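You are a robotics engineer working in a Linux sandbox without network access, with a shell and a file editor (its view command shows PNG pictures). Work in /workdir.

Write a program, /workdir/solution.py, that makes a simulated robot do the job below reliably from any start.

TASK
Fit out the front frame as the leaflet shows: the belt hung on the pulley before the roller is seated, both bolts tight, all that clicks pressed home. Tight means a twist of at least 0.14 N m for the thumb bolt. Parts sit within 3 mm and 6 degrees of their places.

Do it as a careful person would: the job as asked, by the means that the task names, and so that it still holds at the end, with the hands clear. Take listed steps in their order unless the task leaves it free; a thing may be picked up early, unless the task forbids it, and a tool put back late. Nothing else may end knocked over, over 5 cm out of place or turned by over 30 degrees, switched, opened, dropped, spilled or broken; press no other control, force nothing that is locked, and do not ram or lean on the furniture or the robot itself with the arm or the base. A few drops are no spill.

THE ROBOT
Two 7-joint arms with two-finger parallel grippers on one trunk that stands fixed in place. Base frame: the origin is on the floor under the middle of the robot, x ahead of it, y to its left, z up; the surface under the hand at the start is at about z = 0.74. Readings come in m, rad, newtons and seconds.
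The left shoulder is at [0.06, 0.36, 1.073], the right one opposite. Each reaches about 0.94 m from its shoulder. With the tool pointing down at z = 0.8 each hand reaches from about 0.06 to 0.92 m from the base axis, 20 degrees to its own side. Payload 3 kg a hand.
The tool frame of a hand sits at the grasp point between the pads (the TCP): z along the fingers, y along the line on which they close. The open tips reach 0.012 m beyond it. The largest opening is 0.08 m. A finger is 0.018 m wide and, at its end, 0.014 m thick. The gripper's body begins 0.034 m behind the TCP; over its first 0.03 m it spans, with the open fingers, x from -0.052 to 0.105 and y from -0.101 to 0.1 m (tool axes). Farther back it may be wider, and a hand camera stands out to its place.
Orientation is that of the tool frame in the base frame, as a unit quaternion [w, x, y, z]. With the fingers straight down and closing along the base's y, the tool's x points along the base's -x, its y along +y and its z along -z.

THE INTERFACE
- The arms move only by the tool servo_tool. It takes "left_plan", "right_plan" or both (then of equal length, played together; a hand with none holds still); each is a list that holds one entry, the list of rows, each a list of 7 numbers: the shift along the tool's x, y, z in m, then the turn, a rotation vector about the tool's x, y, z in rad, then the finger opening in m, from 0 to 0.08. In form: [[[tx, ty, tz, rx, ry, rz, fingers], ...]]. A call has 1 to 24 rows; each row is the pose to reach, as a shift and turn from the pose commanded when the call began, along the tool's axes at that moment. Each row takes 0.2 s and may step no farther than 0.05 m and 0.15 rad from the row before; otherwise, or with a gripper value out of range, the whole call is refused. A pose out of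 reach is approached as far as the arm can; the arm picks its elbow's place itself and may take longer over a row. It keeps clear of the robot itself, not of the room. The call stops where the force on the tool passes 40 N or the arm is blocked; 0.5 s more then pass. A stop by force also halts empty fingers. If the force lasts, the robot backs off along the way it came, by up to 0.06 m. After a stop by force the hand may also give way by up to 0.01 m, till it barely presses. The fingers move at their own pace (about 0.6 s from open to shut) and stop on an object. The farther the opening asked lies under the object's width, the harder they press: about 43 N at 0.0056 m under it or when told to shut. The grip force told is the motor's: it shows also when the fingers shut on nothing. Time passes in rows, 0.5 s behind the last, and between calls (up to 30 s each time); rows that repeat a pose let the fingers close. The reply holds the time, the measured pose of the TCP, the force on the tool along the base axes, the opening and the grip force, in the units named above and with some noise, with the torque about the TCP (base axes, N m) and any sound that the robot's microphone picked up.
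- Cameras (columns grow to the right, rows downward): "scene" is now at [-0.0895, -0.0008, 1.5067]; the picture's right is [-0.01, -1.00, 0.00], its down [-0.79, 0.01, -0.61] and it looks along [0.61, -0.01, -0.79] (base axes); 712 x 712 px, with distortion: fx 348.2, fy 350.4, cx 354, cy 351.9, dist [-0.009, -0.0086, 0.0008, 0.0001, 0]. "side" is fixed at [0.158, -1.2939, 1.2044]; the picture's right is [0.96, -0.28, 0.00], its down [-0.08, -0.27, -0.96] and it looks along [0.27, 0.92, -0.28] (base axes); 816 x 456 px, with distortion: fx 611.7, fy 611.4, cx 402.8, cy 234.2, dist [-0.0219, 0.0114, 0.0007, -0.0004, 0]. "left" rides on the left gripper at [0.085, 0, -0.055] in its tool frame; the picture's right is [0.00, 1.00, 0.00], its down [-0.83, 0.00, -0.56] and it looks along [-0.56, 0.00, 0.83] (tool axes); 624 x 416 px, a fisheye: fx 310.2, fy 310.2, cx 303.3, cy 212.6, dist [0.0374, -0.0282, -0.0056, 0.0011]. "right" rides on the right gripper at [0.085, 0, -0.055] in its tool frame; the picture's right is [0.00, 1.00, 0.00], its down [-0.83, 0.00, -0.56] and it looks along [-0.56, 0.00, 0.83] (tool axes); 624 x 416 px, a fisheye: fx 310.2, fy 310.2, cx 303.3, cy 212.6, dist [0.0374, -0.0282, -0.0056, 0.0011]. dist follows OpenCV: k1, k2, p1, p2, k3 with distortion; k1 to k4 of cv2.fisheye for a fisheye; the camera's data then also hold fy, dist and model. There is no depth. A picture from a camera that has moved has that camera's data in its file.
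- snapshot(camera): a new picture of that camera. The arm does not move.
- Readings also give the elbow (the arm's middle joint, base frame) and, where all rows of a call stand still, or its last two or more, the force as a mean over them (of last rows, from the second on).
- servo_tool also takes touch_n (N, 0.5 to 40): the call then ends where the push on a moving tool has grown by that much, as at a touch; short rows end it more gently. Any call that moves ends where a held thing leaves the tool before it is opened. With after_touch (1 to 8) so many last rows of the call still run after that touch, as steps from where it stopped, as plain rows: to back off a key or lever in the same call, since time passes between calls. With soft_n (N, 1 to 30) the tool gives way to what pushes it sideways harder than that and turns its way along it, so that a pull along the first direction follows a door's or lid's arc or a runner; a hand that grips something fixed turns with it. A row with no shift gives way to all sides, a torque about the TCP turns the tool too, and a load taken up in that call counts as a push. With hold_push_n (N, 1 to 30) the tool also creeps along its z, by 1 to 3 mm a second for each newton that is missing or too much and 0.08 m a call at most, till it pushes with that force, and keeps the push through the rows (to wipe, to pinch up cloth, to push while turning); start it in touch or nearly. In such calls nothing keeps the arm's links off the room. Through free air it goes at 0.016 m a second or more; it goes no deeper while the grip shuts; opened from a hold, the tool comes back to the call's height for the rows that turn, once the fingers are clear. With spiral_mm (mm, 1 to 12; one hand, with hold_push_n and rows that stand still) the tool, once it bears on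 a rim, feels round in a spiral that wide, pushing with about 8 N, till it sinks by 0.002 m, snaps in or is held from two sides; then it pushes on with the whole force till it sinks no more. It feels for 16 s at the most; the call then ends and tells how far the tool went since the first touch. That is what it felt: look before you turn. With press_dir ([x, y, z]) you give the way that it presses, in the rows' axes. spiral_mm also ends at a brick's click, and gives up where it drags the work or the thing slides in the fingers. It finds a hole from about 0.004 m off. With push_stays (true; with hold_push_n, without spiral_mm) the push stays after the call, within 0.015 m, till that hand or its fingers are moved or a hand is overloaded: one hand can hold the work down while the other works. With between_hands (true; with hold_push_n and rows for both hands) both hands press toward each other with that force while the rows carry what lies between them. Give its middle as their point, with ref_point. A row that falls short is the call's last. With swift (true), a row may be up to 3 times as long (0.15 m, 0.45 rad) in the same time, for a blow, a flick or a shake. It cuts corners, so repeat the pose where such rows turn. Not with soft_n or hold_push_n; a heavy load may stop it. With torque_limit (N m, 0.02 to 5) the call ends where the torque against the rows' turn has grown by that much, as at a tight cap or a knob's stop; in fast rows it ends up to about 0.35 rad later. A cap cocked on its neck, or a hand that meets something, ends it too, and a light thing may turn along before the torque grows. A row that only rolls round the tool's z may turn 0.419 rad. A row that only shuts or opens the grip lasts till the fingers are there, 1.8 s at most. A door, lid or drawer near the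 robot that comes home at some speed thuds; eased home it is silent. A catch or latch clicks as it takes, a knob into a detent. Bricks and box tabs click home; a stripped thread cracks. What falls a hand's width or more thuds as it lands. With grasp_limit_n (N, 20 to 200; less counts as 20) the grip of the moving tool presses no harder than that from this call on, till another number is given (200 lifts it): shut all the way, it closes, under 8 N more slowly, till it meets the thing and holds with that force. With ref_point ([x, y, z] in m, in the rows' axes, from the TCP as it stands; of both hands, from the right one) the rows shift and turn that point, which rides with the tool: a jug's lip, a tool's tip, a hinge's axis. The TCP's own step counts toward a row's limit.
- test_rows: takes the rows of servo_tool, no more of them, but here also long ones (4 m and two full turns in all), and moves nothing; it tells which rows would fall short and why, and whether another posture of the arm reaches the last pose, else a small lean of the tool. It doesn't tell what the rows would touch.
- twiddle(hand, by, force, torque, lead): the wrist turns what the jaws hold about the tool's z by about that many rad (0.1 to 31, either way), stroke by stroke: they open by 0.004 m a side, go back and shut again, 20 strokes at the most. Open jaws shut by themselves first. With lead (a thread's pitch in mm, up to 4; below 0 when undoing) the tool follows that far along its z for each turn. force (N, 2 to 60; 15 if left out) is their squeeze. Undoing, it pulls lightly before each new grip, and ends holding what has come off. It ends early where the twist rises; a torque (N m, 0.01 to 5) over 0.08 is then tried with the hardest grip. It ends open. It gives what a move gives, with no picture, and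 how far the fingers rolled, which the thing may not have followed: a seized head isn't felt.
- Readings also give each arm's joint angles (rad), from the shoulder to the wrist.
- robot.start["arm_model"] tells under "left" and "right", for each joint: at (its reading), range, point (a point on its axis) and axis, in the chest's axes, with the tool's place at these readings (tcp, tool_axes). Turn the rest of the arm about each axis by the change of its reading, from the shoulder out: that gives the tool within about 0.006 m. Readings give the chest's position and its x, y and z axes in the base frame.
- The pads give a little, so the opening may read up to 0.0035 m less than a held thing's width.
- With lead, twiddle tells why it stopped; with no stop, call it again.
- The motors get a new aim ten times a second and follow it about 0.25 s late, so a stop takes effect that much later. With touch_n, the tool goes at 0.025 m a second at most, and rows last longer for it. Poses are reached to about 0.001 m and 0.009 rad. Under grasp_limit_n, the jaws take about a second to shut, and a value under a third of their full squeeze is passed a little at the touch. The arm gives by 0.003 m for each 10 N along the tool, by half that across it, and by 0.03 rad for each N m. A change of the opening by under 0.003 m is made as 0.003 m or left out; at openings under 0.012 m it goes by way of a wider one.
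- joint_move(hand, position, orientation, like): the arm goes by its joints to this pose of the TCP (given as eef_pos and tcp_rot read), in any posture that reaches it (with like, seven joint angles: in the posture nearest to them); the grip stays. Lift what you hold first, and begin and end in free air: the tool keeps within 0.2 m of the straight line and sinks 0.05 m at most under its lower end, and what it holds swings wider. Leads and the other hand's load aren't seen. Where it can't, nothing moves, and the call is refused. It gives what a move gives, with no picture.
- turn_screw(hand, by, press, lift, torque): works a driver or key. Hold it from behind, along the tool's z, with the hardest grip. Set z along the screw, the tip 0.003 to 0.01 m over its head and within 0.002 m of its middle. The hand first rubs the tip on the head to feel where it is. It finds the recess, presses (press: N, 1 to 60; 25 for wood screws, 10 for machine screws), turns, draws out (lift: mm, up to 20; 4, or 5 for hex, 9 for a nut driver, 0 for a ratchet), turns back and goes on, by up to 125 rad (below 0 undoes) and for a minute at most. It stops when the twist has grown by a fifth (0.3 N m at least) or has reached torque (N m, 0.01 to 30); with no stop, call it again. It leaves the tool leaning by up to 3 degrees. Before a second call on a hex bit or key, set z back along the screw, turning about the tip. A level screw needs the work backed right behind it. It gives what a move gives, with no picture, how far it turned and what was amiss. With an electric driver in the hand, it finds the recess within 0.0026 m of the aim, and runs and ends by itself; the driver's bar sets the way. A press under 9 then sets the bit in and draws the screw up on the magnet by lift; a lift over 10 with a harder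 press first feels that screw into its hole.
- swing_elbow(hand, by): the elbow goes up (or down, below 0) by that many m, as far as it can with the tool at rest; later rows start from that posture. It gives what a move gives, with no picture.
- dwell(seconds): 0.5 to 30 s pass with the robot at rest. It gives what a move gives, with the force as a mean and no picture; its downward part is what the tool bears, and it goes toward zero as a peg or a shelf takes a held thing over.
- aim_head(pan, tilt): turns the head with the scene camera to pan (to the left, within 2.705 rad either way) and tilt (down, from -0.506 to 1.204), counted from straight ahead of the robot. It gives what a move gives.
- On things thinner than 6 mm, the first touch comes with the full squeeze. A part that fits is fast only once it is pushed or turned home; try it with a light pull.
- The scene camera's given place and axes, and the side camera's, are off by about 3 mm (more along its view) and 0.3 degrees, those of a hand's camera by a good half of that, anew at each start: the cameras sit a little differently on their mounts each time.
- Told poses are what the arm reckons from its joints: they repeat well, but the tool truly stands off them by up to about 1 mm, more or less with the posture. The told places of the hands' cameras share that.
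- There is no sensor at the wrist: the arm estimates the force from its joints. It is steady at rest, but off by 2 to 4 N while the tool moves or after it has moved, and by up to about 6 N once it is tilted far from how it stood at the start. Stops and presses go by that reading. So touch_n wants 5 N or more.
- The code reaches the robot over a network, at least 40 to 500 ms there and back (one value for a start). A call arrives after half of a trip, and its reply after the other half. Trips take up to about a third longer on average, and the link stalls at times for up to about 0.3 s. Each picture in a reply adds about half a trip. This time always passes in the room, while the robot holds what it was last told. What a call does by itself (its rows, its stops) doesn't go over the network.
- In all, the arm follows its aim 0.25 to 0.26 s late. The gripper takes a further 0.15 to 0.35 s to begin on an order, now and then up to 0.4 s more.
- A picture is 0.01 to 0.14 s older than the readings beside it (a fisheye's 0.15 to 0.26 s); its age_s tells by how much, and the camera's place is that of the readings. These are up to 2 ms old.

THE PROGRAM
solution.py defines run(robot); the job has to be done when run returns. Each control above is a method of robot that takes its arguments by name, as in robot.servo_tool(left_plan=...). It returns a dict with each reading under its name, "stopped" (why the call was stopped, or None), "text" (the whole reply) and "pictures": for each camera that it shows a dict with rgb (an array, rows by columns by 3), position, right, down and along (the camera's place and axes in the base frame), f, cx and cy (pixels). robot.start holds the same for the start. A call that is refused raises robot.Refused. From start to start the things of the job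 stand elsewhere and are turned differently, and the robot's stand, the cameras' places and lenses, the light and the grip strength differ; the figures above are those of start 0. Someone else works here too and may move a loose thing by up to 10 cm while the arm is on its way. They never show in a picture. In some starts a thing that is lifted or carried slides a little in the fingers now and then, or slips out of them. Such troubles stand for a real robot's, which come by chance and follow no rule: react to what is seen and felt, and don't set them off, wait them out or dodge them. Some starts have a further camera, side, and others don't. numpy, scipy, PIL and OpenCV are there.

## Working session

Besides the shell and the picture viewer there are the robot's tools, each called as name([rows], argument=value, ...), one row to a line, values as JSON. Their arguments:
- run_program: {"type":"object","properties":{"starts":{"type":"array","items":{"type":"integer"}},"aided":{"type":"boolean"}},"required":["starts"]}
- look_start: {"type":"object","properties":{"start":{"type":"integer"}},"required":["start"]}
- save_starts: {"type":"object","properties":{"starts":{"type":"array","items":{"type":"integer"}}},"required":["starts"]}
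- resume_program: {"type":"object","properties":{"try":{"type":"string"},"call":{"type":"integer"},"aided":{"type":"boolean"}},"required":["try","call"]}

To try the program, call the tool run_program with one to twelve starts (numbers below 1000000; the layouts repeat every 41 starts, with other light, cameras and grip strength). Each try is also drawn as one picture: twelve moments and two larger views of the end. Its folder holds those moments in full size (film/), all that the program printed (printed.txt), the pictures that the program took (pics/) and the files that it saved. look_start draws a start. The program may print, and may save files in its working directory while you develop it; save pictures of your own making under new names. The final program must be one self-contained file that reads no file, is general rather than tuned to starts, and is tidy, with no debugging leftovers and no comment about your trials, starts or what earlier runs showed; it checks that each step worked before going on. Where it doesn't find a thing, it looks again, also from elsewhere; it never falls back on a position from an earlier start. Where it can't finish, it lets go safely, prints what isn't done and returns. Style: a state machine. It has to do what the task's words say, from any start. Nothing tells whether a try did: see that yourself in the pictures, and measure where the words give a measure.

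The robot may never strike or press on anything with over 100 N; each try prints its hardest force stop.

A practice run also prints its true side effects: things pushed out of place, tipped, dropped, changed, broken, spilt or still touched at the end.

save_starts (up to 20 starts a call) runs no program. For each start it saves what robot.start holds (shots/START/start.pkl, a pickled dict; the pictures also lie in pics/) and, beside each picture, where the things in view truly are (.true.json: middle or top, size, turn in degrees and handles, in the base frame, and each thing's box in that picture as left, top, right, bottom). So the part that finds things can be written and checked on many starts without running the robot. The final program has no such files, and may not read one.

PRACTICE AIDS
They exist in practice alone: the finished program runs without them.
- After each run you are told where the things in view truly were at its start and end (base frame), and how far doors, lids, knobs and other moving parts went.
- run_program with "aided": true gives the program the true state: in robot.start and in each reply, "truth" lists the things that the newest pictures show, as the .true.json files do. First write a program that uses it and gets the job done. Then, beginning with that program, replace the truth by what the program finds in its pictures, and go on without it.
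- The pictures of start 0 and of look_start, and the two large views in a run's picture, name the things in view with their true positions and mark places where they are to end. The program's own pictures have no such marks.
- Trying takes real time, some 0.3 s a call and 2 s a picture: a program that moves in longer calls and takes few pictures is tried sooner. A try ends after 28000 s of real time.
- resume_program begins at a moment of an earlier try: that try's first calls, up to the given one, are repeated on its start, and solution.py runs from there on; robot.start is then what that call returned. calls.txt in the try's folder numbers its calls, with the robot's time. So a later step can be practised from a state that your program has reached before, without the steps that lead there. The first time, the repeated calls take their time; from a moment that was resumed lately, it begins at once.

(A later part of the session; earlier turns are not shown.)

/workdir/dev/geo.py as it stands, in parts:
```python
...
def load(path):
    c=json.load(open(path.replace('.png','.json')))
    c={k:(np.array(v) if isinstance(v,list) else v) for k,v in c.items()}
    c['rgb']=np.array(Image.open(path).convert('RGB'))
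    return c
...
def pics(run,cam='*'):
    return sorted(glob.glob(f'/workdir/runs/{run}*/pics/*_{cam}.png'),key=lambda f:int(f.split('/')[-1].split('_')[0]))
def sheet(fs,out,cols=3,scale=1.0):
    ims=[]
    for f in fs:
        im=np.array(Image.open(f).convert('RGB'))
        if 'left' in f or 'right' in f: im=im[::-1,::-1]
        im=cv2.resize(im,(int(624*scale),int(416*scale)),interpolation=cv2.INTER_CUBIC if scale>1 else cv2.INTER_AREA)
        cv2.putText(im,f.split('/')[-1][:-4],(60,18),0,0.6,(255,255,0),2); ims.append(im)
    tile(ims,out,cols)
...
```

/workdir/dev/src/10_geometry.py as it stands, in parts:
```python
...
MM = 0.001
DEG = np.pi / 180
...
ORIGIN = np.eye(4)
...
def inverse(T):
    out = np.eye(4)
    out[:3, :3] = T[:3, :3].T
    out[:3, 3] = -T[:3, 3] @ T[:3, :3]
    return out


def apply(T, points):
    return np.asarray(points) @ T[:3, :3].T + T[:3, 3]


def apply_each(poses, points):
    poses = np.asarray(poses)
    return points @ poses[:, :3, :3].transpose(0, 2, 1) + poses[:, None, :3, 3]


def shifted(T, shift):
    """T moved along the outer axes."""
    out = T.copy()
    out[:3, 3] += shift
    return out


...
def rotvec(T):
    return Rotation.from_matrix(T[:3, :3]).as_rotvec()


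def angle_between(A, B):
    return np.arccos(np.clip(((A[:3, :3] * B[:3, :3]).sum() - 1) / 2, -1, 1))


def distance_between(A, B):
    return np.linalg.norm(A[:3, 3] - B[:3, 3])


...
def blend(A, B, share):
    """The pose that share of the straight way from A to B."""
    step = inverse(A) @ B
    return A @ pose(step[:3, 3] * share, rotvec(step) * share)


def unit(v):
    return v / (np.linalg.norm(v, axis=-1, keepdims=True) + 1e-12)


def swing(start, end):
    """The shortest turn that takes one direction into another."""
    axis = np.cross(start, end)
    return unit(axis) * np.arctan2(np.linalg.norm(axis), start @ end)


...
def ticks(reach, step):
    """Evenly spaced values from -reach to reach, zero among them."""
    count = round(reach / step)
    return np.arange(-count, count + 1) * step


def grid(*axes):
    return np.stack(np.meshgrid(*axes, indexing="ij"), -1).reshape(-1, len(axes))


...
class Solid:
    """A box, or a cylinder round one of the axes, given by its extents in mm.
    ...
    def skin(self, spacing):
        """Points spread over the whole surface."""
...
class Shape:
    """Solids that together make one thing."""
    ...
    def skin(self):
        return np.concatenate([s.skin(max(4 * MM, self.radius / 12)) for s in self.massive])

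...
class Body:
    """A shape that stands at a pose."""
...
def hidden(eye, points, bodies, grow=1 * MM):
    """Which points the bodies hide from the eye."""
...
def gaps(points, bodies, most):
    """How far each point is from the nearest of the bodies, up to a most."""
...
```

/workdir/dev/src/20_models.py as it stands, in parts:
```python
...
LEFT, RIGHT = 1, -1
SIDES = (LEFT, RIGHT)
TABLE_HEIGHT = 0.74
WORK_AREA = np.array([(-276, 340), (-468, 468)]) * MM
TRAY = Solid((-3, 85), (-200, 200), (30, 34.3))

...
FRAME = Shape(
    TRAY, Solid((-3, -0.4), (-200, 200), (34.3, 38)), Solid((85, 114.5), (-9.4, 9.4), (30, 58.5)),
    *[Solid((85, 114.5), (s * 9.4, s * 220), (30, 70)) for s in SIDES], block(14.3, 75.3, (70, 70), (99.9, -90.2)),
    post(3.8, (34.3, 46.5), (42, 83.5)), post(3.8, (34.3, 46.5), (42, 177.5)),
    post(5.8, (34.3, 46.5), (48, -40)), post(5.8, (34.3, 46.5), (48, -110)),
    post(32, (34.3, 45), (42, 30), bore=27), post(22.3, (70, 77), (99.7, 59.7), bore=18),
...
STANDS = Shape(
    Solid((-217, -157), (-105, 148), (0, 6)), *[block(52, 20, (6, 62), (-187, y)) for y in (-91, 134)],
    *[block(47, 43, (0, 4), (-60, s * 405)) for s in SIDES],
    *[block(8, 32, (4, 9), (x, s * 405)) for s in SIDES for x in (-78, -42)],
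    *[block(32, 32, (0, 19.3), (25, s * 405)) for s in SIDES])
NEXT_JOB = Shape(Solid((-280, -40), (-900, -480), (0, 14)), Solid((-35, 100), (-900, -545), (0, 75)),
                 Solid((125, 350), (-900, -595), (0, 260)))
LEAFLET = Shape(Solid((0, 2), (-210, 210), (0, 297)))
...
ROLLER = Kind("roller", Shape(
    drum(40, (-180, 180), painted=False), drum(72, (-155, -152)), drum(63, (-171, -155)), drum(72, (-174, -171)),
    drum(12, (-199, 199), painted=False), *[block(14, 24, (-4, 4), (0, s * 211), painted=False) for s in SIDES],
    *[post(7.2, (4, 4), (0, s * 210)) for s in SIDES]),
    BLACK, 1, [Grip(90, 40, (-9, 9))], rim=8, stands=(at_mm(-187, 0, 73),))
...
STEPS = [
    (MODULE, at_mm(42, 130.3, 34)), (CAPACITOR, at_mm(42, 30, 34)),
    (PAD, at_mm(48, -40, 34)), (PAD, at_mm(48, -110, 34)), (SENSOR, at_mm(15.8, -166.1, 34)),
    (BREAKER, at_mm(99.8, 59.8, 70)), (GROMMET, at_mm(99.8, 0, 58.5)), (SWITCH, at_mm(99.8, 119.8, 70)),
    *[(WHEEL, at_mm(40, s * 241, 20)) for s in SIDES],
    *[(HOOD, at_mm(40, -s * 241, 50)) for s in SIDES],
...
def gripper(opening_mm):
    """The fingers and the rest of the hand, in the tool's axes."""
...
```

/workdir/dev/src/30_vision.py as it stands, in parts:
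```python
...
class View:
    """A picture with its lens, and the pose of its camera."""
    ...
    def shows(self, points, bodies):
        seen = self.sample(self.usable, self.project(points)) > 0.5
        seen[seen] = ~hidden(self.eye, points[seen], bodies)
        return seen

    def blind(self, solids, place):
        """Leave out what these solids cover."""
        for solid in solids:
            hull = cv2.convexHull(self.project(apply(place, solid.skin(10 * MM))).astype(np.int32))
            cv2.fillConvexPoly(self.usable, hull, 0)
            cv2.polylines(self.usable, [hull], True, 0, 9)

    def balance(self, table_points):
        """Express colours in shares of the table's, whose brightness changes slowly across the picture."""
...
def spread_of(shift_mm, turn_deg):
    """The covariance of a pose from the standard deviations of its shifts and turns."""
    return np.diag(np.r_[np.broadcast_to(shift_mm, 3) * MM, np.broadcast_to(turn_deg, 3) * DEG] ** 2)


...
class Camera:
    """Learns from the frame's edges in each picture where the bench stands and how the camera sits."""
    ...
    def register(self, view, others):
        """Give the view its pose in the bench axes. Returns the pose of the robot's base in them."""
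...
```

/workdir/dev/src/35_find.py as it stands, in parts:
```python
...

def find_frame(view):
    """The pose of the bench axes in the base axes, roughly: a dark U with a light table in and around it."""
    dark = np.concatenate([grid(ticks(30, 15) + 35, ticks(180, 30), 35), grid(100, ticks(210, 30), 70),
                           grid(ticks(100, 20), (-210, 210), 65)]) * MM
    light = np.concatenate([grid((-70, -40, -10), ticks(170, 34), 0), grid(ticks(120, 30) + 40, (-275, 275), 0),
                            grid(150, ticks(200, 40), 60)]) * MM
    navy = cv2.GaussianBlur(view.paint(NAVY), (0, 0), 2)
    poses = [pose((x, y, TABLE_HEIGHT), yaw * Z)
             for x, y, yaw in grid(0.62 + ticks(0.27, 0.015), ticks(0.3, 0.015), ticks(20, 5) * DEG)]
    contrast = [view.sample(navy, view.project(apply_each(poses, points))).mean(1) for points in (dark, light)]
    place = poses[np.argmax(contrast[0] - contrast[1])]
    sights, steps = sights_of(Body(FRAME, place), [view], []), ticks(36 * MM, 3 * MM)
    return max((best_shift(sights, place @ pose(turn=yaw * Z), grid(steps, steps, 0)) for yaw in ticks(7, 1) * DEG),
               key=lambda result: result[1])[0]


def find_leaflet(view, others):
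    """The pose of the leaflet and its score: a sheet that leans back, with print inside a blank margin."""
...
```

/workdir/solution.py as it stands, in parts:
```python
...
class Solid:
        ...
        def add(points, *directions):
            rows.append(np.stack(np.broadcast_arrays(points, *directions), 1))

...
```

View /workdir/start0/pics/000_scene.png

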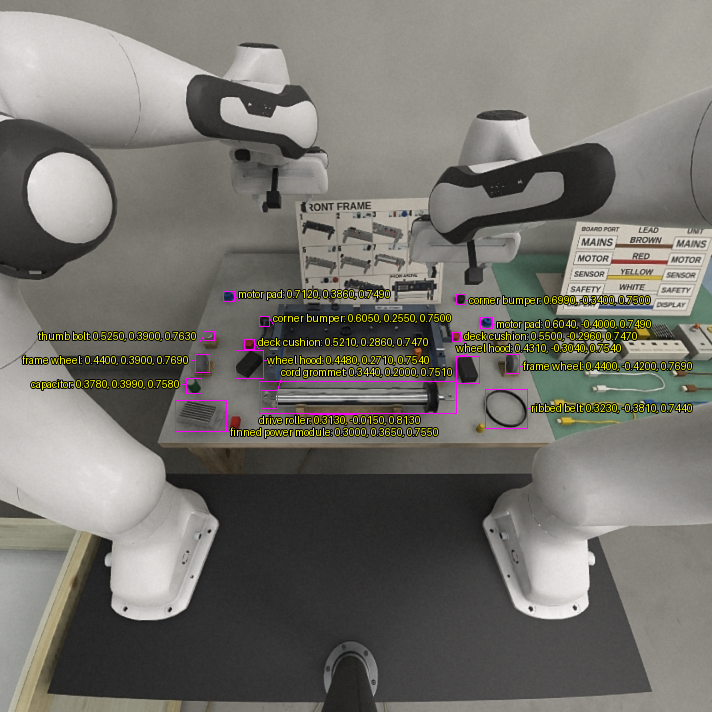

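```bash
cd /workdir/dev; cat exp_head.py exp3.py; cat t5.py; ls ../runs/009_start1 ../runs/003_start0/pics; tail -30 ../runs/009_start1/calls.txt
```

```text
import re
BORING=re.compile(r'^(clock|left_|right_|chest|head|left joints|right joints|taken)')
F0=pose([.5,-.015,.74])
def rep(h,tag,r):
    extra=[l for l in r['text'].split('\n') if not BORING.match(l)]
    print(f"{tag:14s} t={h.readings['clock']:.0f} p={np.round(apply(inverse(F0),h.pose[:3,3])/MM,1)} F={h.force} w={h.width/MM:.1f}", '|'.join(extra)[:230])
def truth(h,name,near):
    r=h.call('snapshot',camera='scene')
    ts=[t for t in r['truth'] if name in t['name']]
    if ts:
        t=min(ts,key=lambda t:np.linalg.norm(np.array(t['centre'])-near)); print('   TRUE',t['name'],np.round((np.array(t['centre'])-F0[:3,3])/MM),t['yaw'],t['tilt'],t['foot_top_z'])
def P(x,y,yaw,z=0.74): return pose([x,y,z],[0,0,(yaw+90)*DEG])
def high(T,z=0.9): return shifted(T,(z-T[2,3])*Z)
def run(robot):
    rd=dict(robot.start); rd.setdefault('arm_model',{'left':{'point':[[.06,.36,0]]},'right':{'point':[[.06,-.36,0]]}})
    L=Hand(robot,'left',rd); R=Hand(robot,'right',rd)
    def park(h): h.move(high(h.aim,0.95),tool_pose([.6,.45*h.outward,1.05]))
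    def snap(h,name=None,near=None):
        r=h.call('snapshot',camera=h.side)
        ts=[t for t in r['truth'] if name and name in t['name']]
        if ts:
            t=min(ts,key=lambda t:np.linalg.norm(np.array(t['centre'])-near)); print('   TRUE',t['name'],np.round((np.array(t['centre'])-F0[:3,3])/MM),t['yaw'],t['tilt'],t['foot_top_z'])
            if np.linalg.norm(np.array(t['centre'])-near)<.12: return t
    def ok(r):
        if r['stopped']: print(r['text']); raise SystemExit
    def down(h,tag,depth,n,pace=.002):
        r=h.move(shifted(h.aim,-depth*MM*Z),pace=pace,free=False,touch_n=n); rep(h,tag,r); return r
    def pick(h,name,T,g,w,rnd,shut=0):
        ok(h.move(high(h.aim),high(T@g),shifted(T@g,.08*Z),opening=(w+14)*MM))
        t=snap(h,name,T[:3,3])
        if t and np.linalg.norm(np.array(t['centre'][:2])-T[:2,3])>2*MM:
            T=P(*t['centre'][:2],-90 if rnd else t['yaw']); print('MOVED'); return pick(h,name,T,g,w,rnd,shut)
        G=T@g; ok(h.move(G,pace=SLOW))
        rep(h,name+' grip',h.set_fingers(shut*MM)); return G
    def job(h,name,T,seat,gyaw,gz,w,rim,off=(0,0),rnd=False,short=0,py=0,shut=0,top=None,lean=0):
        g=tool_pose([0,0,gz*MM],gyaw*DEG,lean*DEG)
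        S0=F0@pose(np.array(seat)*MM,py*DEG*Z)@g; S=shifted(S0,[off[0]*MM,off[1]*MM,0])
        G=pick(h,name,T,g,w,rnd,shut)
        ok(h.move(high(G),high(S),shifted(S,(rim+15)*MM*Z),pace=CARRY))
        rep(h,' above',h.move(shifted(S,(rim+4)*MM*Z),pace=CREEP)); snap(h,name,S[:3,3])
        print('   seat z',seat[2]+gz)
        down(h,' down',rim+4-(short or -4),6)
        if not short:
            if h.pose[2,3]-S[2,3]>(rim-3)*MM: rep(h,' spiral',h.push_down(12,spiral_mm=4))
            down(h,' p14',(h.pose[2,3]-S[2,3])/MM+9,14,.001); down(h,' p28',(h.pose[2,3]-S[2,3])/MM+15,28,.001)
        rep(h,' open',h.set_fingers((w+7)*MM))
        ok(h.move(shifted(h.aim,.04*Z),pace=SLOW)); snap(h,name,S[:3,3])
        if top:
            h.set_fingers(0); h.move(high(S0,.74+(top+12+5)*MM),pace=SLOW)
            print('   top z',top+12)
            down(h,' t6',12,6,.001); down(h,' t14',12,14,.001); down(h,' t28',18,28,.001)
            ok(h.move(shifted(h.aim,.04*Z),pace=SLOW,opening=.08)); snap(h,name,S[:3,3])
    park(L); park(R)
    job(R,'module',P(.3102,.3733,-92.8),(42,130.5,34),90,32,44,13,top=64.4)
    park(R)
    job(L,'capacitor',P(.3734,.358,-90),(42,30,34),0,32,25,11,rnd=True)
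    job(L,'pad',P(.6077,.3526,-90),(48,-40,34),0,16,24,13,rnd=True,shut=21,top=52)
    park(L)
    job(R,'pad',P(.642,-.425,-90),(48,-110,34),0,16,24,13,rnd=True,shut=19)
    job(R,'sensor',P(.349,-.2804,-58.1),(15.5,-166,34),0,44,16,17,top=76)
    job(R,'switch',P(.2776,.2401,-19.8),(99.6,119.5,70),0,22,28,6.4,lean=-12)
    park(R)
    job(L,'breaker',P(.311,-.2865,-45),(99.6,59.7,70),0,21,15,6.5,top=94)
    job(L,'grommet',P(.350,.251,34),(99.7,0,58.5),-180,25.5,18,11.5,py=180,top=81)
    job(L,'frame wheel',P(.44,.39,-90),(40,241,15.5),0,56,15.3,15,short=13,top=70)
    park(L)
    job(R,'frame wheel',P(.44,-.42,-90),(40,-241,15.5),0,56,15.3,15,short=13,top=70)
    job(R,'hood',P(.452,-.349,-103),(40,-241,50),90,24,62.5,20,top=78)
    park(R)
    job(L,'hood',P(.452,.305,-101),(40,241,50),-90,24,62.5,20,top=78)
    park(L)
from lib import *
ims=[]
for run in ('005',):
  for h in ('left',):
    cam=Camera(pose([.506,-.01,.74],[0,0,.01]),spread_of((7,7,1),(.08,.08,.8)),spread_of((1.5,1.5,3),.2))
    for i,f in enumerate(geo.pics(run,h)[1:22]):
        t=time.time(); v=loadview(f)
        tool=v.told@inverse(pose([.085,0,-.055])@pose(turn=-np.arcsin(.559)*Y)@pose(turn=np.pi/2*Z))
        fi,bo=gripper(80); v.pose=v.told@cam.mount; v.blind(fi.solids,tool)
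        cam.register(v,[Body(STANDS,np.eye(4)),Body(ROLLER.shape,ROLLER.stands[0])])
        print(f[-14:],round(v.dbg[0]/MM,1),p6(v.dbg[1]),round(v.dbg[2],2),v.dbg[3],p6(cam.bench),p6(cam.mount),round(time.time()-t,2))
        if run=='005' and i in (1,2,6,12): ims.append(overlay(v,[Body(FRAME,np.eye(4)),Body(STANDS,np.eye(4)),Body(ROLLER.shape,ROLLER.stands[0])],1.4))
tile(ims,'/tmp/a.png',2)
../runs/003_start0/pics:
000_left.json
000_left.png
000_right.json
000_right.png
000_scene.json
000_scene.png
000_side.json
000_side.png
003_left.json
003_left.png
006_left.json
006_left.png
008_left.json
008_left.png
010_left.json
010_left.png
013_left.json
013_left.png
015_left.json
015_left.png
017_left.json
017_left.png
020_left.json
020_left.png
022_left.json
022_left.png
024_left.json
024_left.png
027_left.json
027_left.png
029_left.json
029_left.png
033_scene.json
033_scene.png

../runs/009_start1:
calls.txt
film
film.png
pics
printed.txt
solution.py
51 123.8 s servo_tool
52 127.2 s servo_tool
53 129.2 s servo_tool
54 131.4 s servo_tool
55 131.4 s snapshot
56 133.4 s servo_tool
57 135.2 s servo_tool
58 137.9 s servo_tool
59 140.2 s servo_tool
60 143.8 s servo_tool
61 146.0 s servo_tool
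62 146.1 s snapshot
63 150.9 s servo_tool
64 154.7 s servo_tool
65 154.7 s snapshot
66 157.8 s servo_tool
67 159.8 s servo_tool
68 165.2 s servo_tool
69 166.7 s servo_tool
70 168.7 s servo_tool
71 168.8 s snapshot
72 170.9 s servo_tool
73 174.4 s servo_tool
74 178.0 s servo_tool
75 179.8 s servo_tool
76 182.0 s servo_tool
77 182.1 s snapshot
78 186.1 s servo_tool
79 186.1 s snapshot
80 188.2 s servo_tool
```

```bash
cd /workdir/dev; python -c "
import geo
fs=geo.pics('003','left')
geo.sheet(fs[1:13],'/tmp/a.png',3)
"; cat ../runs/009_start1/printed.txt | cut -c1-330 | head -70
```

```text
   TRUE finned power module [-190.  388.   15.] -93.0 0 [0.74, 0.77]
module grip    t=21 p=[-187.7  388.9   32.3] F=[-0.5 -1.5  1.4] w=43.9 
 above         t=30 p=[ 42.6 130.9  83.9] F=[-2.   1.3  1.8] w=43.5 
   TRUE finned power module [ 43. 130.  60.] -91.0 1 [0.784, 0.815]
   seat z 66
 down          t=32 p=[ 42.1 131.2  73.2] F=[-0.7  0.9 -0.8] w=43.5 stopped in row 9 (right hand): the force on the tool changed by as much as was asked; the commanded pose now lies on the row's line, as far along as the tool got
 p14           t=35 p=[ 42.  131.2  73. ] F=[-1.1  0.1  1.6] w=43.5 stopped in row 10 (right hand): the force on the tool changed by as much as was asked; the commanded pose now lies on the row's line, as far along as the tool got
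 p28           t=39 p=[ 41.8 131.8  70.5] F=[-0.2  2.1 -0.8] w=43.5 stopped in row 18 (right hand): the force on the tool changed by as much as was asked; the commanded pose now lies on the row's line, as far along as the tool got
 open          t=41 p=[ 42.9 130.7  70.6] F=[-0.3  0.9  0.3] w=51.4 
   TRUE finned power module [ 42. 130.  49.] -90.0 0 [0.774, 0.804]
   top z 76.4
 t6            t=50 p=[ 42.4 130.2  76.2] F=[-1.9 -0.7  1.2] w=0.0 stopped in row 11 (right hand): the force on the tool changed by as much as was asked; the commanded pose now lies on the row's line, as far along as the tool got
 t14           t=52 p=[ 42.3 130.1  76.2] F=[-1.6 -1.6  0.3] w=0.0 stopped in row 9 (right hand): the force on the tool changed by as much as was asked; the commanded pose now lies on the row's line, as far along as the tool got
 t28           t=56 p=[ 42.3 130.   76.2] F=[-2.3 -1.7  1.1] w=0.0 stopped in row 15 (right hand): the force on the tool changed by as much as was asked; the commanded pose now lies on the row's line, as far along as the tool got
   TRUE finned power module [ 42. 130.  49.] -90.0 0 [0.774, 0.804]
   TRUE capacitor [-127.  373.   18.] -92.0 0 [0.74, 0.776]
capacitor grip t=73 p=[-126.6  372.9   31.9] F=[-0.7  0.5  0.1] w=23.9 
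 above         t=82 p=[42.5 30.4 81.5] F=[-1.2  1.   0.5] w=23.9 
   TRUE capacitor [43. 31. 67.] -92.0 0 [0.789, 0.826]
   seat z 66
 down          t=84 p=[42.4 30.3 77.1] F=[0.  0.1 0.8] w=23.9 stopped in row 5 (left hand): the force on the tool changed by as much as was asked; the commanded pose now lies on the row's line, as far along as the tool got
 spiral        t=88 p=[41.5 29.8 65.9] F=[ 0.1 -1.2  0.4] w=23.9 the left tool went since the first touch: [-0.0008, -0.0001, -0.0107]|stopped in row 8 (left hand): it sank and bears again, or is held from two sides; the commanded pose is now the measured one
 p14           t=90 p=[41.6 29.7 65.9] F=[ 0.2 -0.9  0.5] w=23.9 stopped in row 8 (left hand): the force on the tool changed by as much as was asked; the commanded pose now lies on the row's line, as far along as the tool got
 p28           t=93 p=[42.1 29.1 65.9] F=[ 0.2 -0.4  0.9] w=23.9 stopped in row 15 (left hand): the force on the tool changed by as much as was asked; the commanded pose now lies on the row's line, as far along as the tool got
 open          t=95 p=[42.3 30.2 65. ] F=[ 0.3 -0.6 -0.3] w=31.9 
   TRUE capacitor [43. 30. 52.] -93.0 0 [0.774, 0.81]
   TRUE motor pad [108. 368.   9.] -114.0 0 [0.74, 0.758]
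pad grip       t=107 p=[107.2 367.4  16.6] F=[-0.6  0.7 -1.1] w=22.3 
 above         t=116 p=[ 48.7 -39.5  66.8] F=[ 0.4  0.  -0.1] w=22.3 
   TRUE motor pad [ 49. -38.  59.] -115.0 1 [0.79, 0.808]
   seat z 50
 down          t=118 p=[ 48.6 -40.3  61.4] F=[-1.3  0.   0.3] w=22.3 stopped in row 6 (left hand): the force on the tool changed by as much as was asked; the commanded pose now lies on the row's line, as far along as the tool got
 spiral        t=121 p=[ 47.6 -40.5  50.3] F=[-0.3 -1.6  0.1] w=22.5 the left tool went since the first touch: [-0.0008, -0.0003, -0.0104]|stopped in row 8 (left hand): it sank and bears again, or is held from two sides; the commanded pose is now the measured one
 p14           t=124 p=[ 47.5 -40.7  50.4] F=[-0.2 -1.2 -0.7] w=22.9 stopped in row 9 (left hand): the force on the tool changed by as much as was asked; the commanded pose now lies on the row's line, as far along as the tool got
 p28           t=127 p=[ 47.4 -40.5  50.3] F=[-0.3 -1.2 -0.7] w=23.3 stopped in row 14 (left hand): the force on the tool changed by as much as was asked; the commanded pose now lies on the row's line, as far along as the tool got
 open          t=129 p=[ 47.5 -40.5  50.3] F=[-0.4 -0.3 -0.1] w=31.3 
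   TRUE motor pad [ 48. -40.  43.] -115.0 0 [0.774, 0.792]
   top z 64
 t6            t=138 p=[ 48.4 -40.6  63.9] F=[-1.3  0.3 -0.2] w=0.0 stopped in row 11 (left hand): the force on the tool changed by as much as was asked; the commanded pose now lies on the row's line, as far along as the tool got
 t14           t=140 p=[ 48.5 -40.6  63.2] F=[-2.4  0.9  1.9] w=0.0 stopped in row 9 (left hand): the force on the tool changed by as much as was asked; the commanded pose now lies on the row's line, as far along as the tool got
 t28           t=144 p=[ 48.4 -40.7  62.8] F=[-2.2  0.8  2.5] w=0.0 stopped in row 15 (left hand): the force on the tool changed by as much as was asked; the commanded pose now lies on the row's line, as far along as the tool got
   TRUE motor pad [ 48. -40.  43.] -115.0 0 [0.774, 0.792]
   TRUE motor pad [ 142. -410.    9.] -117.0 0 [0.74, 0.758]
pad grip       t=160 p=[ 142.2 -409.9   16.2] F=[-0.8  0.   1.3] w=21.0 
 above         t=169 p=[  48.4 -109.7   67.3] F=[-2.1 -0.8  2.1] w=21.0 
   TRUE motor pad [  48. -110.   60.] -117.0 0 [0.791, 0.809]
   seat z 50
 down          t=171 p=[  48.3 -109.7   58.4] F=[-1.8 -1.7  1.6] w=21.0 stopped in row 7 (right hand): the force on the tool changed by as much as was asked; the commanded pose now lies on the row's line, as far along as the tool got
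 p14           t=174 p=[  48.7 -109.9   52.5] F=[-2.4 -1.3  0.7] w=22.3 stopped in row 15 (right hand): the force on the tool changed by as much as was asked; the commanded pose now lies on the row's line, as far along as the tool got
 p28           t=178 p=[  47.7 -110.    50. ] F=[-2.6 -2.6  1.3] w=23.1 stopped in row 15 (right hand): the force on the tool changed by as much as was asked; the commanded pose now lies on the row's line, as far along as the tool got
 open          t=180 p=[  47.7 -110.    49.9] F=[-3.1 -2.6  2. ] w=31.3 
   TRUE motor pad [  48. -110.   43.] -117.0 0 [0.774, 0.792]
astray 0.025647027118167083 0.006834029856823474 [ 0.349  -0.2804  0.784 ] 6]
stops so far: 1, the hardest at 40 N
stopped in row 8 (right hand): the force on the tool passed its limit at 40 N (the readings are from after the stop); the commanded pose is now the measured one
clock: 188.2
left_eef_pos: [0.5985, 0.4503, 1.0495]
left_tcp_rot: [0.0, 0.001, 1.0, 0.001]
left_wrist_force: [0.6, 0.6, -1.0]
left_wrist_torque: [-0.17, -0.18, -0.03]
left_width: 0.0798
left_finger_force: 0.0
left_joint angles: [-0.003, 0.017, -0.162, 2.105, 0.002, 1.019, -0.168]
left_elbow: [0.1469, 0.3739, 1.3879]
right_eef_pos: [0.3505, -0.2808, 0.8096]
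right_tcp_rot: [0.001, -0.276, 0.961, 0.003]
right_wrist_force: [-1.6, -1.1, 0.3]
right_wrist_torque: [0.28, -0.14, 0.06]
right_width: 0.0313
right_finger_force: 0.0
```

View /tmp/a.png

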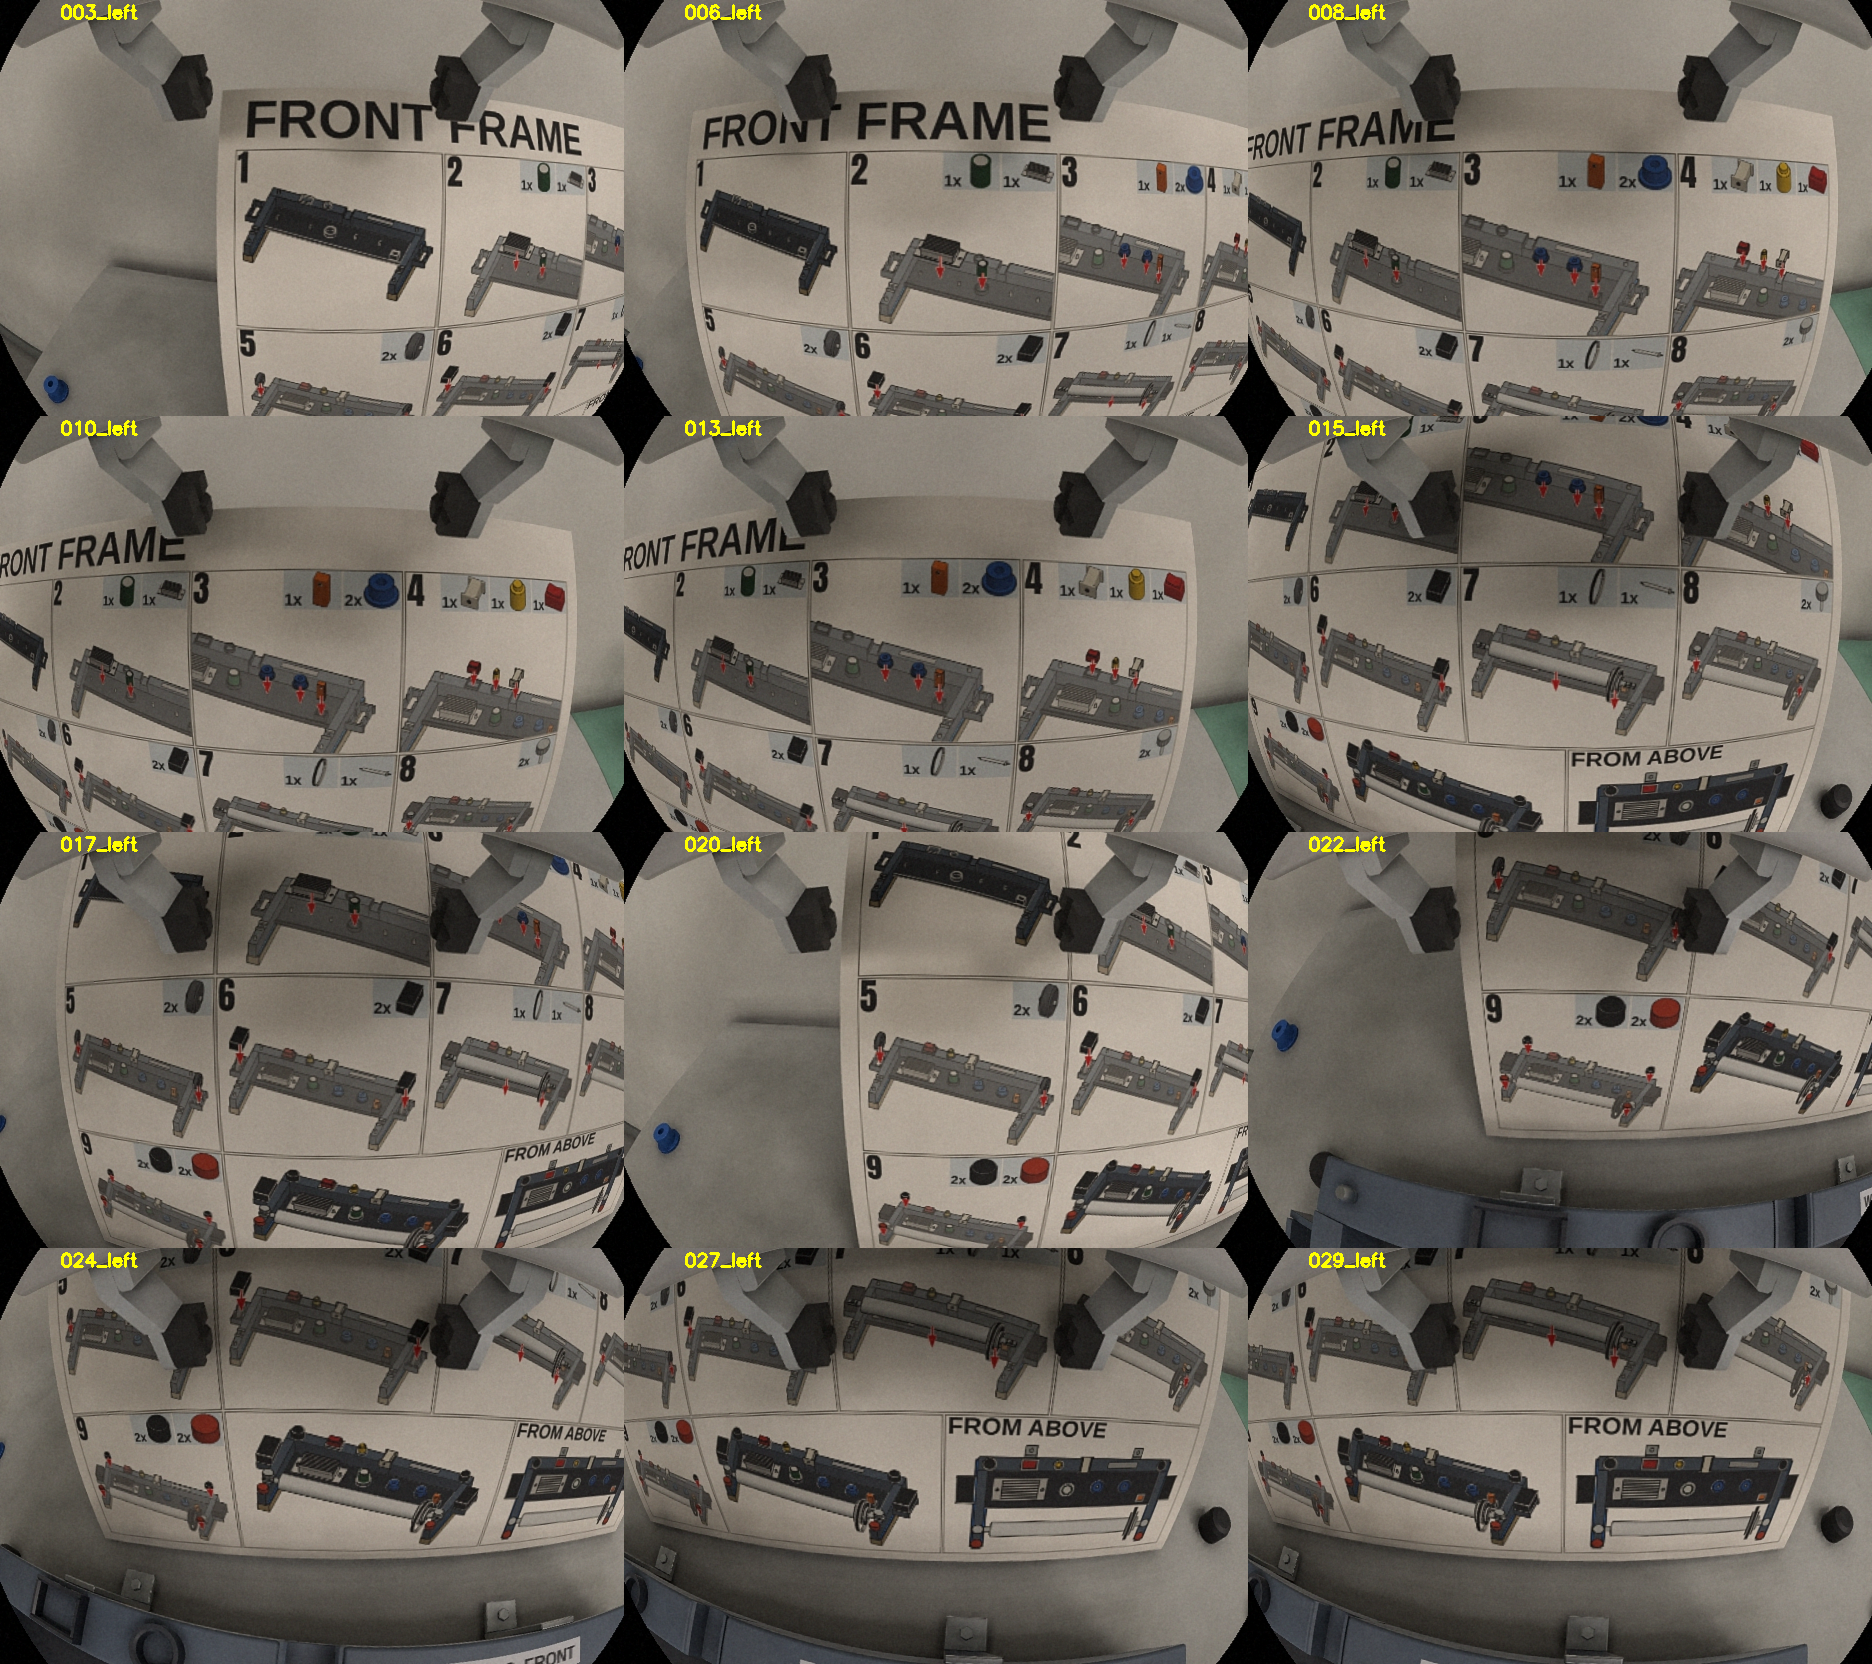

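```bash
cd /workdir/dev; cat > src/40_hand.py <<'EOF'


# ------------------------------------------------------------------ arms

DOWN = pose(turn=np.pi * Y)
FULL_OPENING = 80 * MM
FAST, CARRY, SLOW, CREEP = 45 * MM, 30 * MM, 10 * MM, 2 * MM    # the longest row of a move


class Hindered(Exception):
    """Something did not go as it was meant to."""


def tool_pose(place, yaw=0.0, lean=0.0):
    """The tool pointing down, then leaning so that the fingers point ahead, then turned by yaw."""
    return pose(place, yaw * Z) @ pose(turn=-lean * Y) @ DOWN


class Hand:
    """One arm with its gripper and its camera. Poses are in the bench axes unless they are called told."""

    def __init__(self, robot, side, readings, bench):
        self.robot, self.side, self.readings = robot, side, readings
        self.name = "left" if side == LEFT else "right"
        self.told_shoulder = np.add(readings["chest position"], readings["arm_model"][self.name]["point"][0])
        self.told_aim, self.arrivals, self.opening = self.told, 1, FULL_OPENING
        self.base = inverse(bench)
        self.camera = Camera(bench, spread_of((7, 7, 1), (0.08, 0.08, 0.8)), spread_of((1.5, 1.5, 3), 0.2))
        self.field = View(readings["pictures"][self.name])
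        self.field.blind(gripper(80)[0].solids, self.told)
        self.lens = inverse(self.told) @ self.field.told

    @property
    def told(self):
        w, x, y, z = self.readings[self.name + "_tcp_rot"]
        return pose(self.readings[self.name + "_eef_pos"], Rotation.from_quat([x, y, z, w]).as_rotvec())

    @property
    def pose(self):
        return self.base @ self.told

    @property
    def aim(self):
        """The pose last commanded, from which the next rows count."""
        return self.base @ self.told_aim

    @property
    def shoulder(self):
        return apply(self.base, self.told_shoulder)

    @property
    def width(self):
        return self.readings[self.name + "_width"]

    @property
    def rest(self):
        """Where the hand waits, high up on its own side."""
        return tool_pose(self.shoulder + (0.52, 0.13 * self.side, 0.02))

    def posture(self, T):
        """A pose as the arm sees it: bearing, distance and height from the shoulder, then the tool's swing
        off plumb and its yaw, both counted from that bearing."""
        x, y, z = T[:3, 3] - self.shoulder
        bearing = np.arctan2(y, x)
        facing = pose(turn=-bearing * Z) @ T
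        tilt = swing(-Z, facing[:3, 2])
        level = pose(turn=-tilt) @ facing @ DOWN
        middle = -45 * DEG * self.side
        yaw = (np.arctan2(level[1, 0], level[0, 0]) - middle + np.pi) % (2 * np.pi) - np.pi + middle
        return np.r_[bearing, np.hypot(x, y), z, tilt, yaw]

    def between(self, A, B, shares):
        """Poses on the way from A to B, curving round the shoulder and turning as the wrist allows."""
        start, end = self.posture(A), self.posture(B)
        return [pose(self.shoulder, p[0] * Z) @ pose((p[1], 0, p[2]), p[3:6]) @ pose(turn=p[6] * Z) @ DOWN
                for p in start + np.outer(shares, end - start)]

    def strain(self, T):
        """How near a pose takes the arm to the ends of its stretch and of its wrist's turn: 1 at an end."""
        flange = apply(T, -0.207 * Z) - self.shoulder
        wrist = flange - 0.088 * unit(flange - (flange @ T[:3, 2]) * T[:3, 2])
        bearing, *_, yaw = self.posture(T)
        turn = yaw + bearing - np.arctan2(flange[1], flange[0]) + 45 * DEG * self.side
        return max(abs(np.linalg.norm(wrist) - 0.465) / 0.24, abs(turn) / (150 * DEG))

    def plan(self, poses):
        steps = inverse(self.aim) @ np.array(poses)
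        return {self.name + "_plan": [[np.r_[s[:3, 3], rotvec(s), self.opening].tolist() for s in steps]]}

    def reaches(self, targets):
        """Whether the arm can pass through all these poses in turn."""
        poses = []
        for A, B in zip([self.aim, *targets], targets):
            count = 1 + int(np.linalg.norm(self.posture(A) - self.posture(B)) / 1.3)
            poses += self.between(A, B, np.arange(1, count + 1) / count)
        try:
            return "short" not in self.robot.test_rows(**self.plan(poses))["text"]
        except self.robot.Refused:
            return False

    def call(self, control, **arguments):
        reply = getattr(self.robot, control)(**arguments)
        self.readings.update(reply)
        return reply

    def glide(self, A, B, pace):
        """Row poses from A to B that set off and arrive gently."""
        marks = self.between(A, B, np.linspace(0, 1, 9))
        rows = 8 * max(max(distance_between(a, b) / pace, angle_between(a, b) / 0.135) for a, b in zip(marks, marks[1:]))
        steps = np.convolve(np.ones(1 + int(rows)), np.ones(3 if pace > SLOW and rows > 1 else 2))
        return self.between(A, B, np.cumsum(steps) / steps.sum())

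    def forget_aim(self):
        """After the arm has moved by itself, only its reading tells what is commanded."""
        self.told_aim, self.arrivals = self.told, 0

    def follow(self, poses, **options):
        """Play row poses until they end or the robot stops them. Returns why it stopped, if it did."""
        for first in range(0, len(poses), 22):
            rows = poses[first:first + 22]
            reply = self.call("servo_tool", **self.plan(rows + 2 * rows[-1:]), **options)
            start, self.told_aim = self.told_aim, inverse(self.base) @ rows[-1]
            if "on the row's line" in reply["text"]:
                way, gone = (T[:3, 3] - start[:3, 3] for T in (self.told_aim, self.told))
                self.told_aim = blend(start, self.told_aim, gone @ way / max(way @ way, 1e-9))
            elif "measured one" in reply["text"]:
                self.forget_aim()
            if reply["stopped"]:
                return reply["stopped"]
        return None

    def move(self, *targets, pace=FAST):
        """Go through free air. Each arrival also refines what is known of the commanded pose."""
        stopped = self.follow([T for A, B in zip((self.aim, *targets), targets) for T in self.glide(A, B, pace)])
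        if stopped or distance_between(self.aim, self.pose) > 8 * MM or angle_between(self.aim, self.pose) > 3 * DEG:
            raise Hindered(stopped or "the arm fell short")
        self.arrivals += 1
        self.told_aim = blend(self.told_aim, self.told, max(1 / self.arrivals, 0.2))

    def feel(self, target, newtons, pace=CREEP):
        """Go toward the target until the push has grown by so much. Returns whether it has."""
        stopped = self.follow(self.glide(self.aim, target, pace), touch_n=newtons)
        if stopped and "as was asked" not in stopped:
            raise Hindered(stopped)
        return bool(stopped)

    def set_fingers(self, opening, **options):
        self.opening = np.clip(opening, 0, FULL_OPENING)
        self.follow([self.aim] * 3, **options)

    def look(self, others):
        """A picture whose place is taken from the frame's edges in it."""
        view = View(self.call("snapshot", camera=self.name)["pictures"][self.name])
        view.blind(gripper(round(self.width / MM))[0].solids, view.told @ inverse(self.lens @ self.camera.mount))
        self.base = self.camera.register(view, others)
        return view
EOF
cat > src/45_bench.py <<'EOF'


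# ------------------------------------------------------------------ what is known of the bench

@dataclass(eq=False)
class Piece:
    """One part. It has no pose while it is in a hand or not found."""
    kind: Kind
    pose: np.ndarray = None
    fitted: bool = False


class Bench:
    """The things on the table, and ways for a hand among them."""

    def __init__(self):
        self.fixtures = [Body(shape, ORIGIN) for shape in (FRAME, STANDS, NEXT_JOB, TABLE)]
        self.pieces = [Piece(kind) for kind, _ in STEPS]

    def bodies(self, but=None):
        return self.fixtures + [Body(p.kind.shape, p.pose) for p in self.pieces if p.pose is not None and p is not but]

    def look(self, hand, held=()):
        bodies = [*self.bodies(), *held]
        view = hand.look(bodies[1:])
        table = FLOOR[::2, ::2].reshape(-1, 3) * (1, 1, 0) + 2 * MM * Z
        view.balance(table[view.shows(table, bodies)])
        return view


def room(poses, opening, bodies, load=()):
    """The least gap that the hand and what it holds keep from the bodies at these poses. That of the hand's
    body counts a third."""
    fingers, rest = gripper(round(opening / MM))
    near = gaps(apply_each(poses, np.vstack([fingers.skin, *load])), bodies, 12 * MM)
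    return min(near.min(), gaps(apply_each(poses, rest.skin), bodies, 36 * MM).min() / 3)


def route(hand, start, end, bodies, load=()):
    """Poses that lead from start straight up, across as low as is safe, and straight down to end; or None."""
    count = 2 + int(distance_between(start, end) / (20 * MM) + angle_between(start, end) / (12 * DEG))
    for level in min(start[2, 3], end[2, 3]) + np.arange(0, 0.36, 0.02):
        A, B = (shifted(T, max(level - T[2, 3], 0) * Z) for T in (start, end))
        if all(room([T], hand.opening, bodies, load) > 10 * MM for T in hand.between(A, B, np.linspace(0, 1, count))):
            return [A, B, end]
    return None


def lookouts(hands, spots, worth, bodies):
    """Hands and tool poses to look from, with the worth of the spots that each would show, the best first."""
    options = []
    for eye in grid(np.arange(-0.33, 0.3, 0.1), ticks(0.45, 0.1125), 0.25):
        open_to = np.linalg.norm(spots - eye, axis=1) < SIGHT_RANGE
        open_to[open_to] = ~hidden(eye, spots[open_to], bodies)
        for hand, yaw, lean in itertools.product(hands, np.arange(0, 360, 45) * DEG, (0, -25 * DEG)):
            tool = tool_pose(eye, yaw, lean) @ pose(-hand.lens[:3, 3])
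            if open_to.any() and eye[1] * hand.side > -0.15 and hand.strain(tool) < 0.92:
                hand.field.pose = tool @ hand.lens
                gain = worth[open_to] @ hand.field.shows(spots[open_to], [])
                effort = np.linalg.norm(hand.posture(tool) - hand.posture(hand.aim))
                options.append((gain / (1 + 0.1 * effort), hand, tool))
    return sorted(options, key=lambda option: -option[0])
EOF
python - <<'EOF'
import re
p='/workdir/dev/src/20_models.py'; s=open(p).read()
s=s.replace('''WORK_AREA = np.array([(-276, 340), (-468, 468)]) * MM
''','''TABLE = Shape(Solid((-275, 430), (-1000, 465), (-40, 0)))
''')
open(p,'w').write(s)
p='/workdir/dev/src/10_geometry.py'; s=open(p).read()
s=s.replace("s.skin(max(4 * MM, self.radius / 12))","s.skin(max(3 * MM, self.radius / 22))")
open(p,'w').write(s)
p='/workdir/dev/src/35_find.py'; s=open(p).read()
s=s.replace('''def find_frame(view):''','''SIGHT_RANGE = 0.4       # from how far a hand's camera still tells the parts apart
CELL = 6 * MM


def floor_height(points):
    """The height of what a loose part would lie on: the frame's tray or the table."""
    return (np.abs(points - TRAY.centre)[..., :2] < TRAY.half[:2]).all(-1) * (TRAY.centre + TRAY.half)[2]


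def floor_grid(cell):
    """Points on the floor of the work area, in rows along x and columns along y."""
    xs, ys = np.arange(-0.276 + cell / 2, 0.36, cell), np.arange(-0.468 + cell / 2, 0.468, cell)
    points = grid(xs, ys, 0).reshape(len(xs), len(ys), 3)
    return points + floor_height(points)[..., None] * Z


FLOOR = floor_grid(CELL)


def find_frame(view):''',1)
open(p,'w').write(s)
EOF
cat > build.py <<'EOF'
"""build.py [final | extra files...]: concatenate src/*.py into solution.py"""
import glob,sys
src=''.join(open(f).read() for f in sorted(glob.glob('/workdir/dev/src/*.py')))
args=sys.argv[1:]
if args==['final']: src=''.join(l for l in src.splitlines(True) if '#DBG' not in l)
else:
    for a in args: src+='\n\n'+open('/workdir/dev/'+a).read()
compile(src,'solution.py','exec')
open('/workdir/solution.py','w').write(src); print(len(src.splitlines()),'lines')
EOF
cat > exp4.py <<'EOF'
import time,pickle
def p6(T): return np.round(np.r_[T[:3,3]/MM,rotvec(T)/DEG],2).tolist()
def run(robot):
    t0=time.time(); print('wall',t0)
    rd=dict(robot.start); sv=View(rd['pictures']['scene']); place=find_frame(sv)
    hands=[Hand(robot,s,rd,place) for s in SIDES]; bench=Bench()
    bench.fixtures.append(Body(ROLLER.shape,ROLLER.stands[0]))
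    for h in hands: h.move(shifted(h.aim,max(0,h.rest[2,3]-h.aim[2,3])*Z),h.rest)
    sv=View(robot.snapshot(camera='scene')['pictures']['scene'])
    place=find_frame(sv)
    Camera(place,spread_of((7,7,1),(.08,.08,.8)),spread_of((3,3,5),.3)).register(sv,bench.bodies()[1:])
    lf,sc=find_leaflet(sv,bench.bodies()); print('leaflet',p6(lf),sc,sv.frame_score)
    bench.fixtures.append(Body(LEAFLET,lf))
    spots=FLOOR[1::3,1::3].reshape(-1,3)+.012*Z; worth=np.where(spots[:,0]<.24,1,.2)*(spots[:,2]<.02)
    out=[]
    for i in range(10):
        t=time.process_time()
        for gain,h,tool in lookouts(hands,spots,worth,bench.bodies()):
            way=route(h,h.aim,tool,bench.bodies())
            if way and room([tool],.08,bench.bodies())>.01 and h.reaches(way): break
            print('  skip',h.name,p6(tool),way is not None)
        t=time.process_time()-t
        for o in hands:
            if o is not h and distance_between(o.aim,o.rest)>.03: o.move(*route(o,o.aim,o.rest,bench.bodies()))
        h.move(*way); v=bench.look(h)
        seen=v.shows(spots,bench.bodies())&(np.linalg.norm(spots-v.eye,axis=1)<SIGHT_RANGE); worth[seen]*=.15
        print(i,h.name,round(gain),p6(tool),'plan',round(t,1),'score',round(v.frame_score,2),p6(v.dbg[1]),p6(h.camera.mount),'err',p6(inverse(h.aim)@h.pose),rd[h.name+'_elbow'],rd['clock'],round(time.time()-t0))
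        out.append((h.name,v.pose,h.pose))
    pickle.dump((lf,out),open('survey.pkl','wb'))
EOF
python build.py exp4.py
cat > t7.py <<'EOF'
from lib import *
st=pickle.load(open('/workdir/shots/0/start.pkl','rb'))
place=find_frame(View(st['pictures']['scene'])); print(p6(place))
hands=[Hand(None,s,dict(st),place) for s in SIDES]; bench=Bench()
bench.fixtures.append(Body(ROLLER.shape,ROLLER.stands[0]))
print([len(s.skin) for s in gripper(80)], p6(hands[0].lens))
for h in hands:
    print(h.posture(h.aim),p6(inverse(h.aim)@h.between(h.aim,h.rest,[0])[0]),h.strain(h.rest))
spots=FLOOR[1::3,1::3].reshape(-1,3)+.012*Z; worth=np.where(spots[:,0]<.24,1,.2)*(spots[:,2]<.02)
print(worth.sum())
for i in range(10):
    t=time.time(); gain,h,tool=lookouts(hands,spots,worth,bench.bodies())[0]; t1=time.time()
    way=route(h,h.aim,tool,bench.bodies()); h.told_aim=inverse(h.base)@tool; v=h.field; v.pose=tool@h.lens
    seen=v.shows(spots,bench.bodies())&(np.linalg.norm(spots-v.eye,axis=1)<SIGHT_RANGE); worth[seen]*=.15
    print(h.name,round(gain),v.eye,h.posture(tool),(worth==1).sum(),round(t1-t,2),round(time.time()-t1,2))
EOF
OMP_NUM_THREADS=1 python t7.py
```

```text
992 lines
[500. -12. 740.   0.   0.   0.]
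[1288, 2770] [ 85.8    0.17 -54.3  -26.68 -26.78  87.07]
[-0.34  0.63  0.01 -0.    0.    0.    0.34] [-0.  0.  0.  0. -0. -0.] 0.20642504354715677
[ 0.34  0.44 -0.03 -0.   -0.    0.   -0.34] [ 0. -0.  0. -0.  0.  0.] 0.20642504354715677
1460.4
left 396 [-0.13  0.11  0.25] [-0.62  0.45 -0.17 -0.25  0.36  0.    0.62] 977 0.5 0.01
right 365 [-0.03 -0.34  0.25] [-0.1   0.41 -0.17  0.43  0.05 -0.   -1.47] 570 0.53 0.01
left 268 [0.17 0.23 0.25] [-0.17  0.66 -0.17 -0.36  0.25  0.    0.95] 325 0.49 0.01
right 115 [ 0.07 -0.23  0.25] [ 0.16  0.55 -0.17  0.35  0.26 -0.   -0.94] 261 0.49 0.01
left 112 [-0.23  0.23  0.25] [-0.46  0.33 -0.14  0.   -0.    0.    0.46] 178 0.5 0.01
left 61 [0.07 0.23 0.25] [-0.33  0.58 -0.17  0.19  0.39 -0.   -0.46] 149 0.49 0.01
right 50 [-0.33  0.    0.25] [ 1.06  0.4  -0.14 -0.   -0.    0.   -1.06] 114 0.51 0.02
left 46 [0.27 0.   0.25] [-0.54  0.73 -0.14 -0.    0.    0.   -2.6 ] 75 0.52 0.01
right 33 [ 0.07 -0.34  0.25] [-0.08  0.51 -0.17  0.43  0.04 -0.   -1.49] 66 0.51 0.02
left 18 [0.07 0.34 0.25] [-0.17  0.52 -0.17  0.43  0.08 -0.   -1.4 ] 62 0.51 0.01
```

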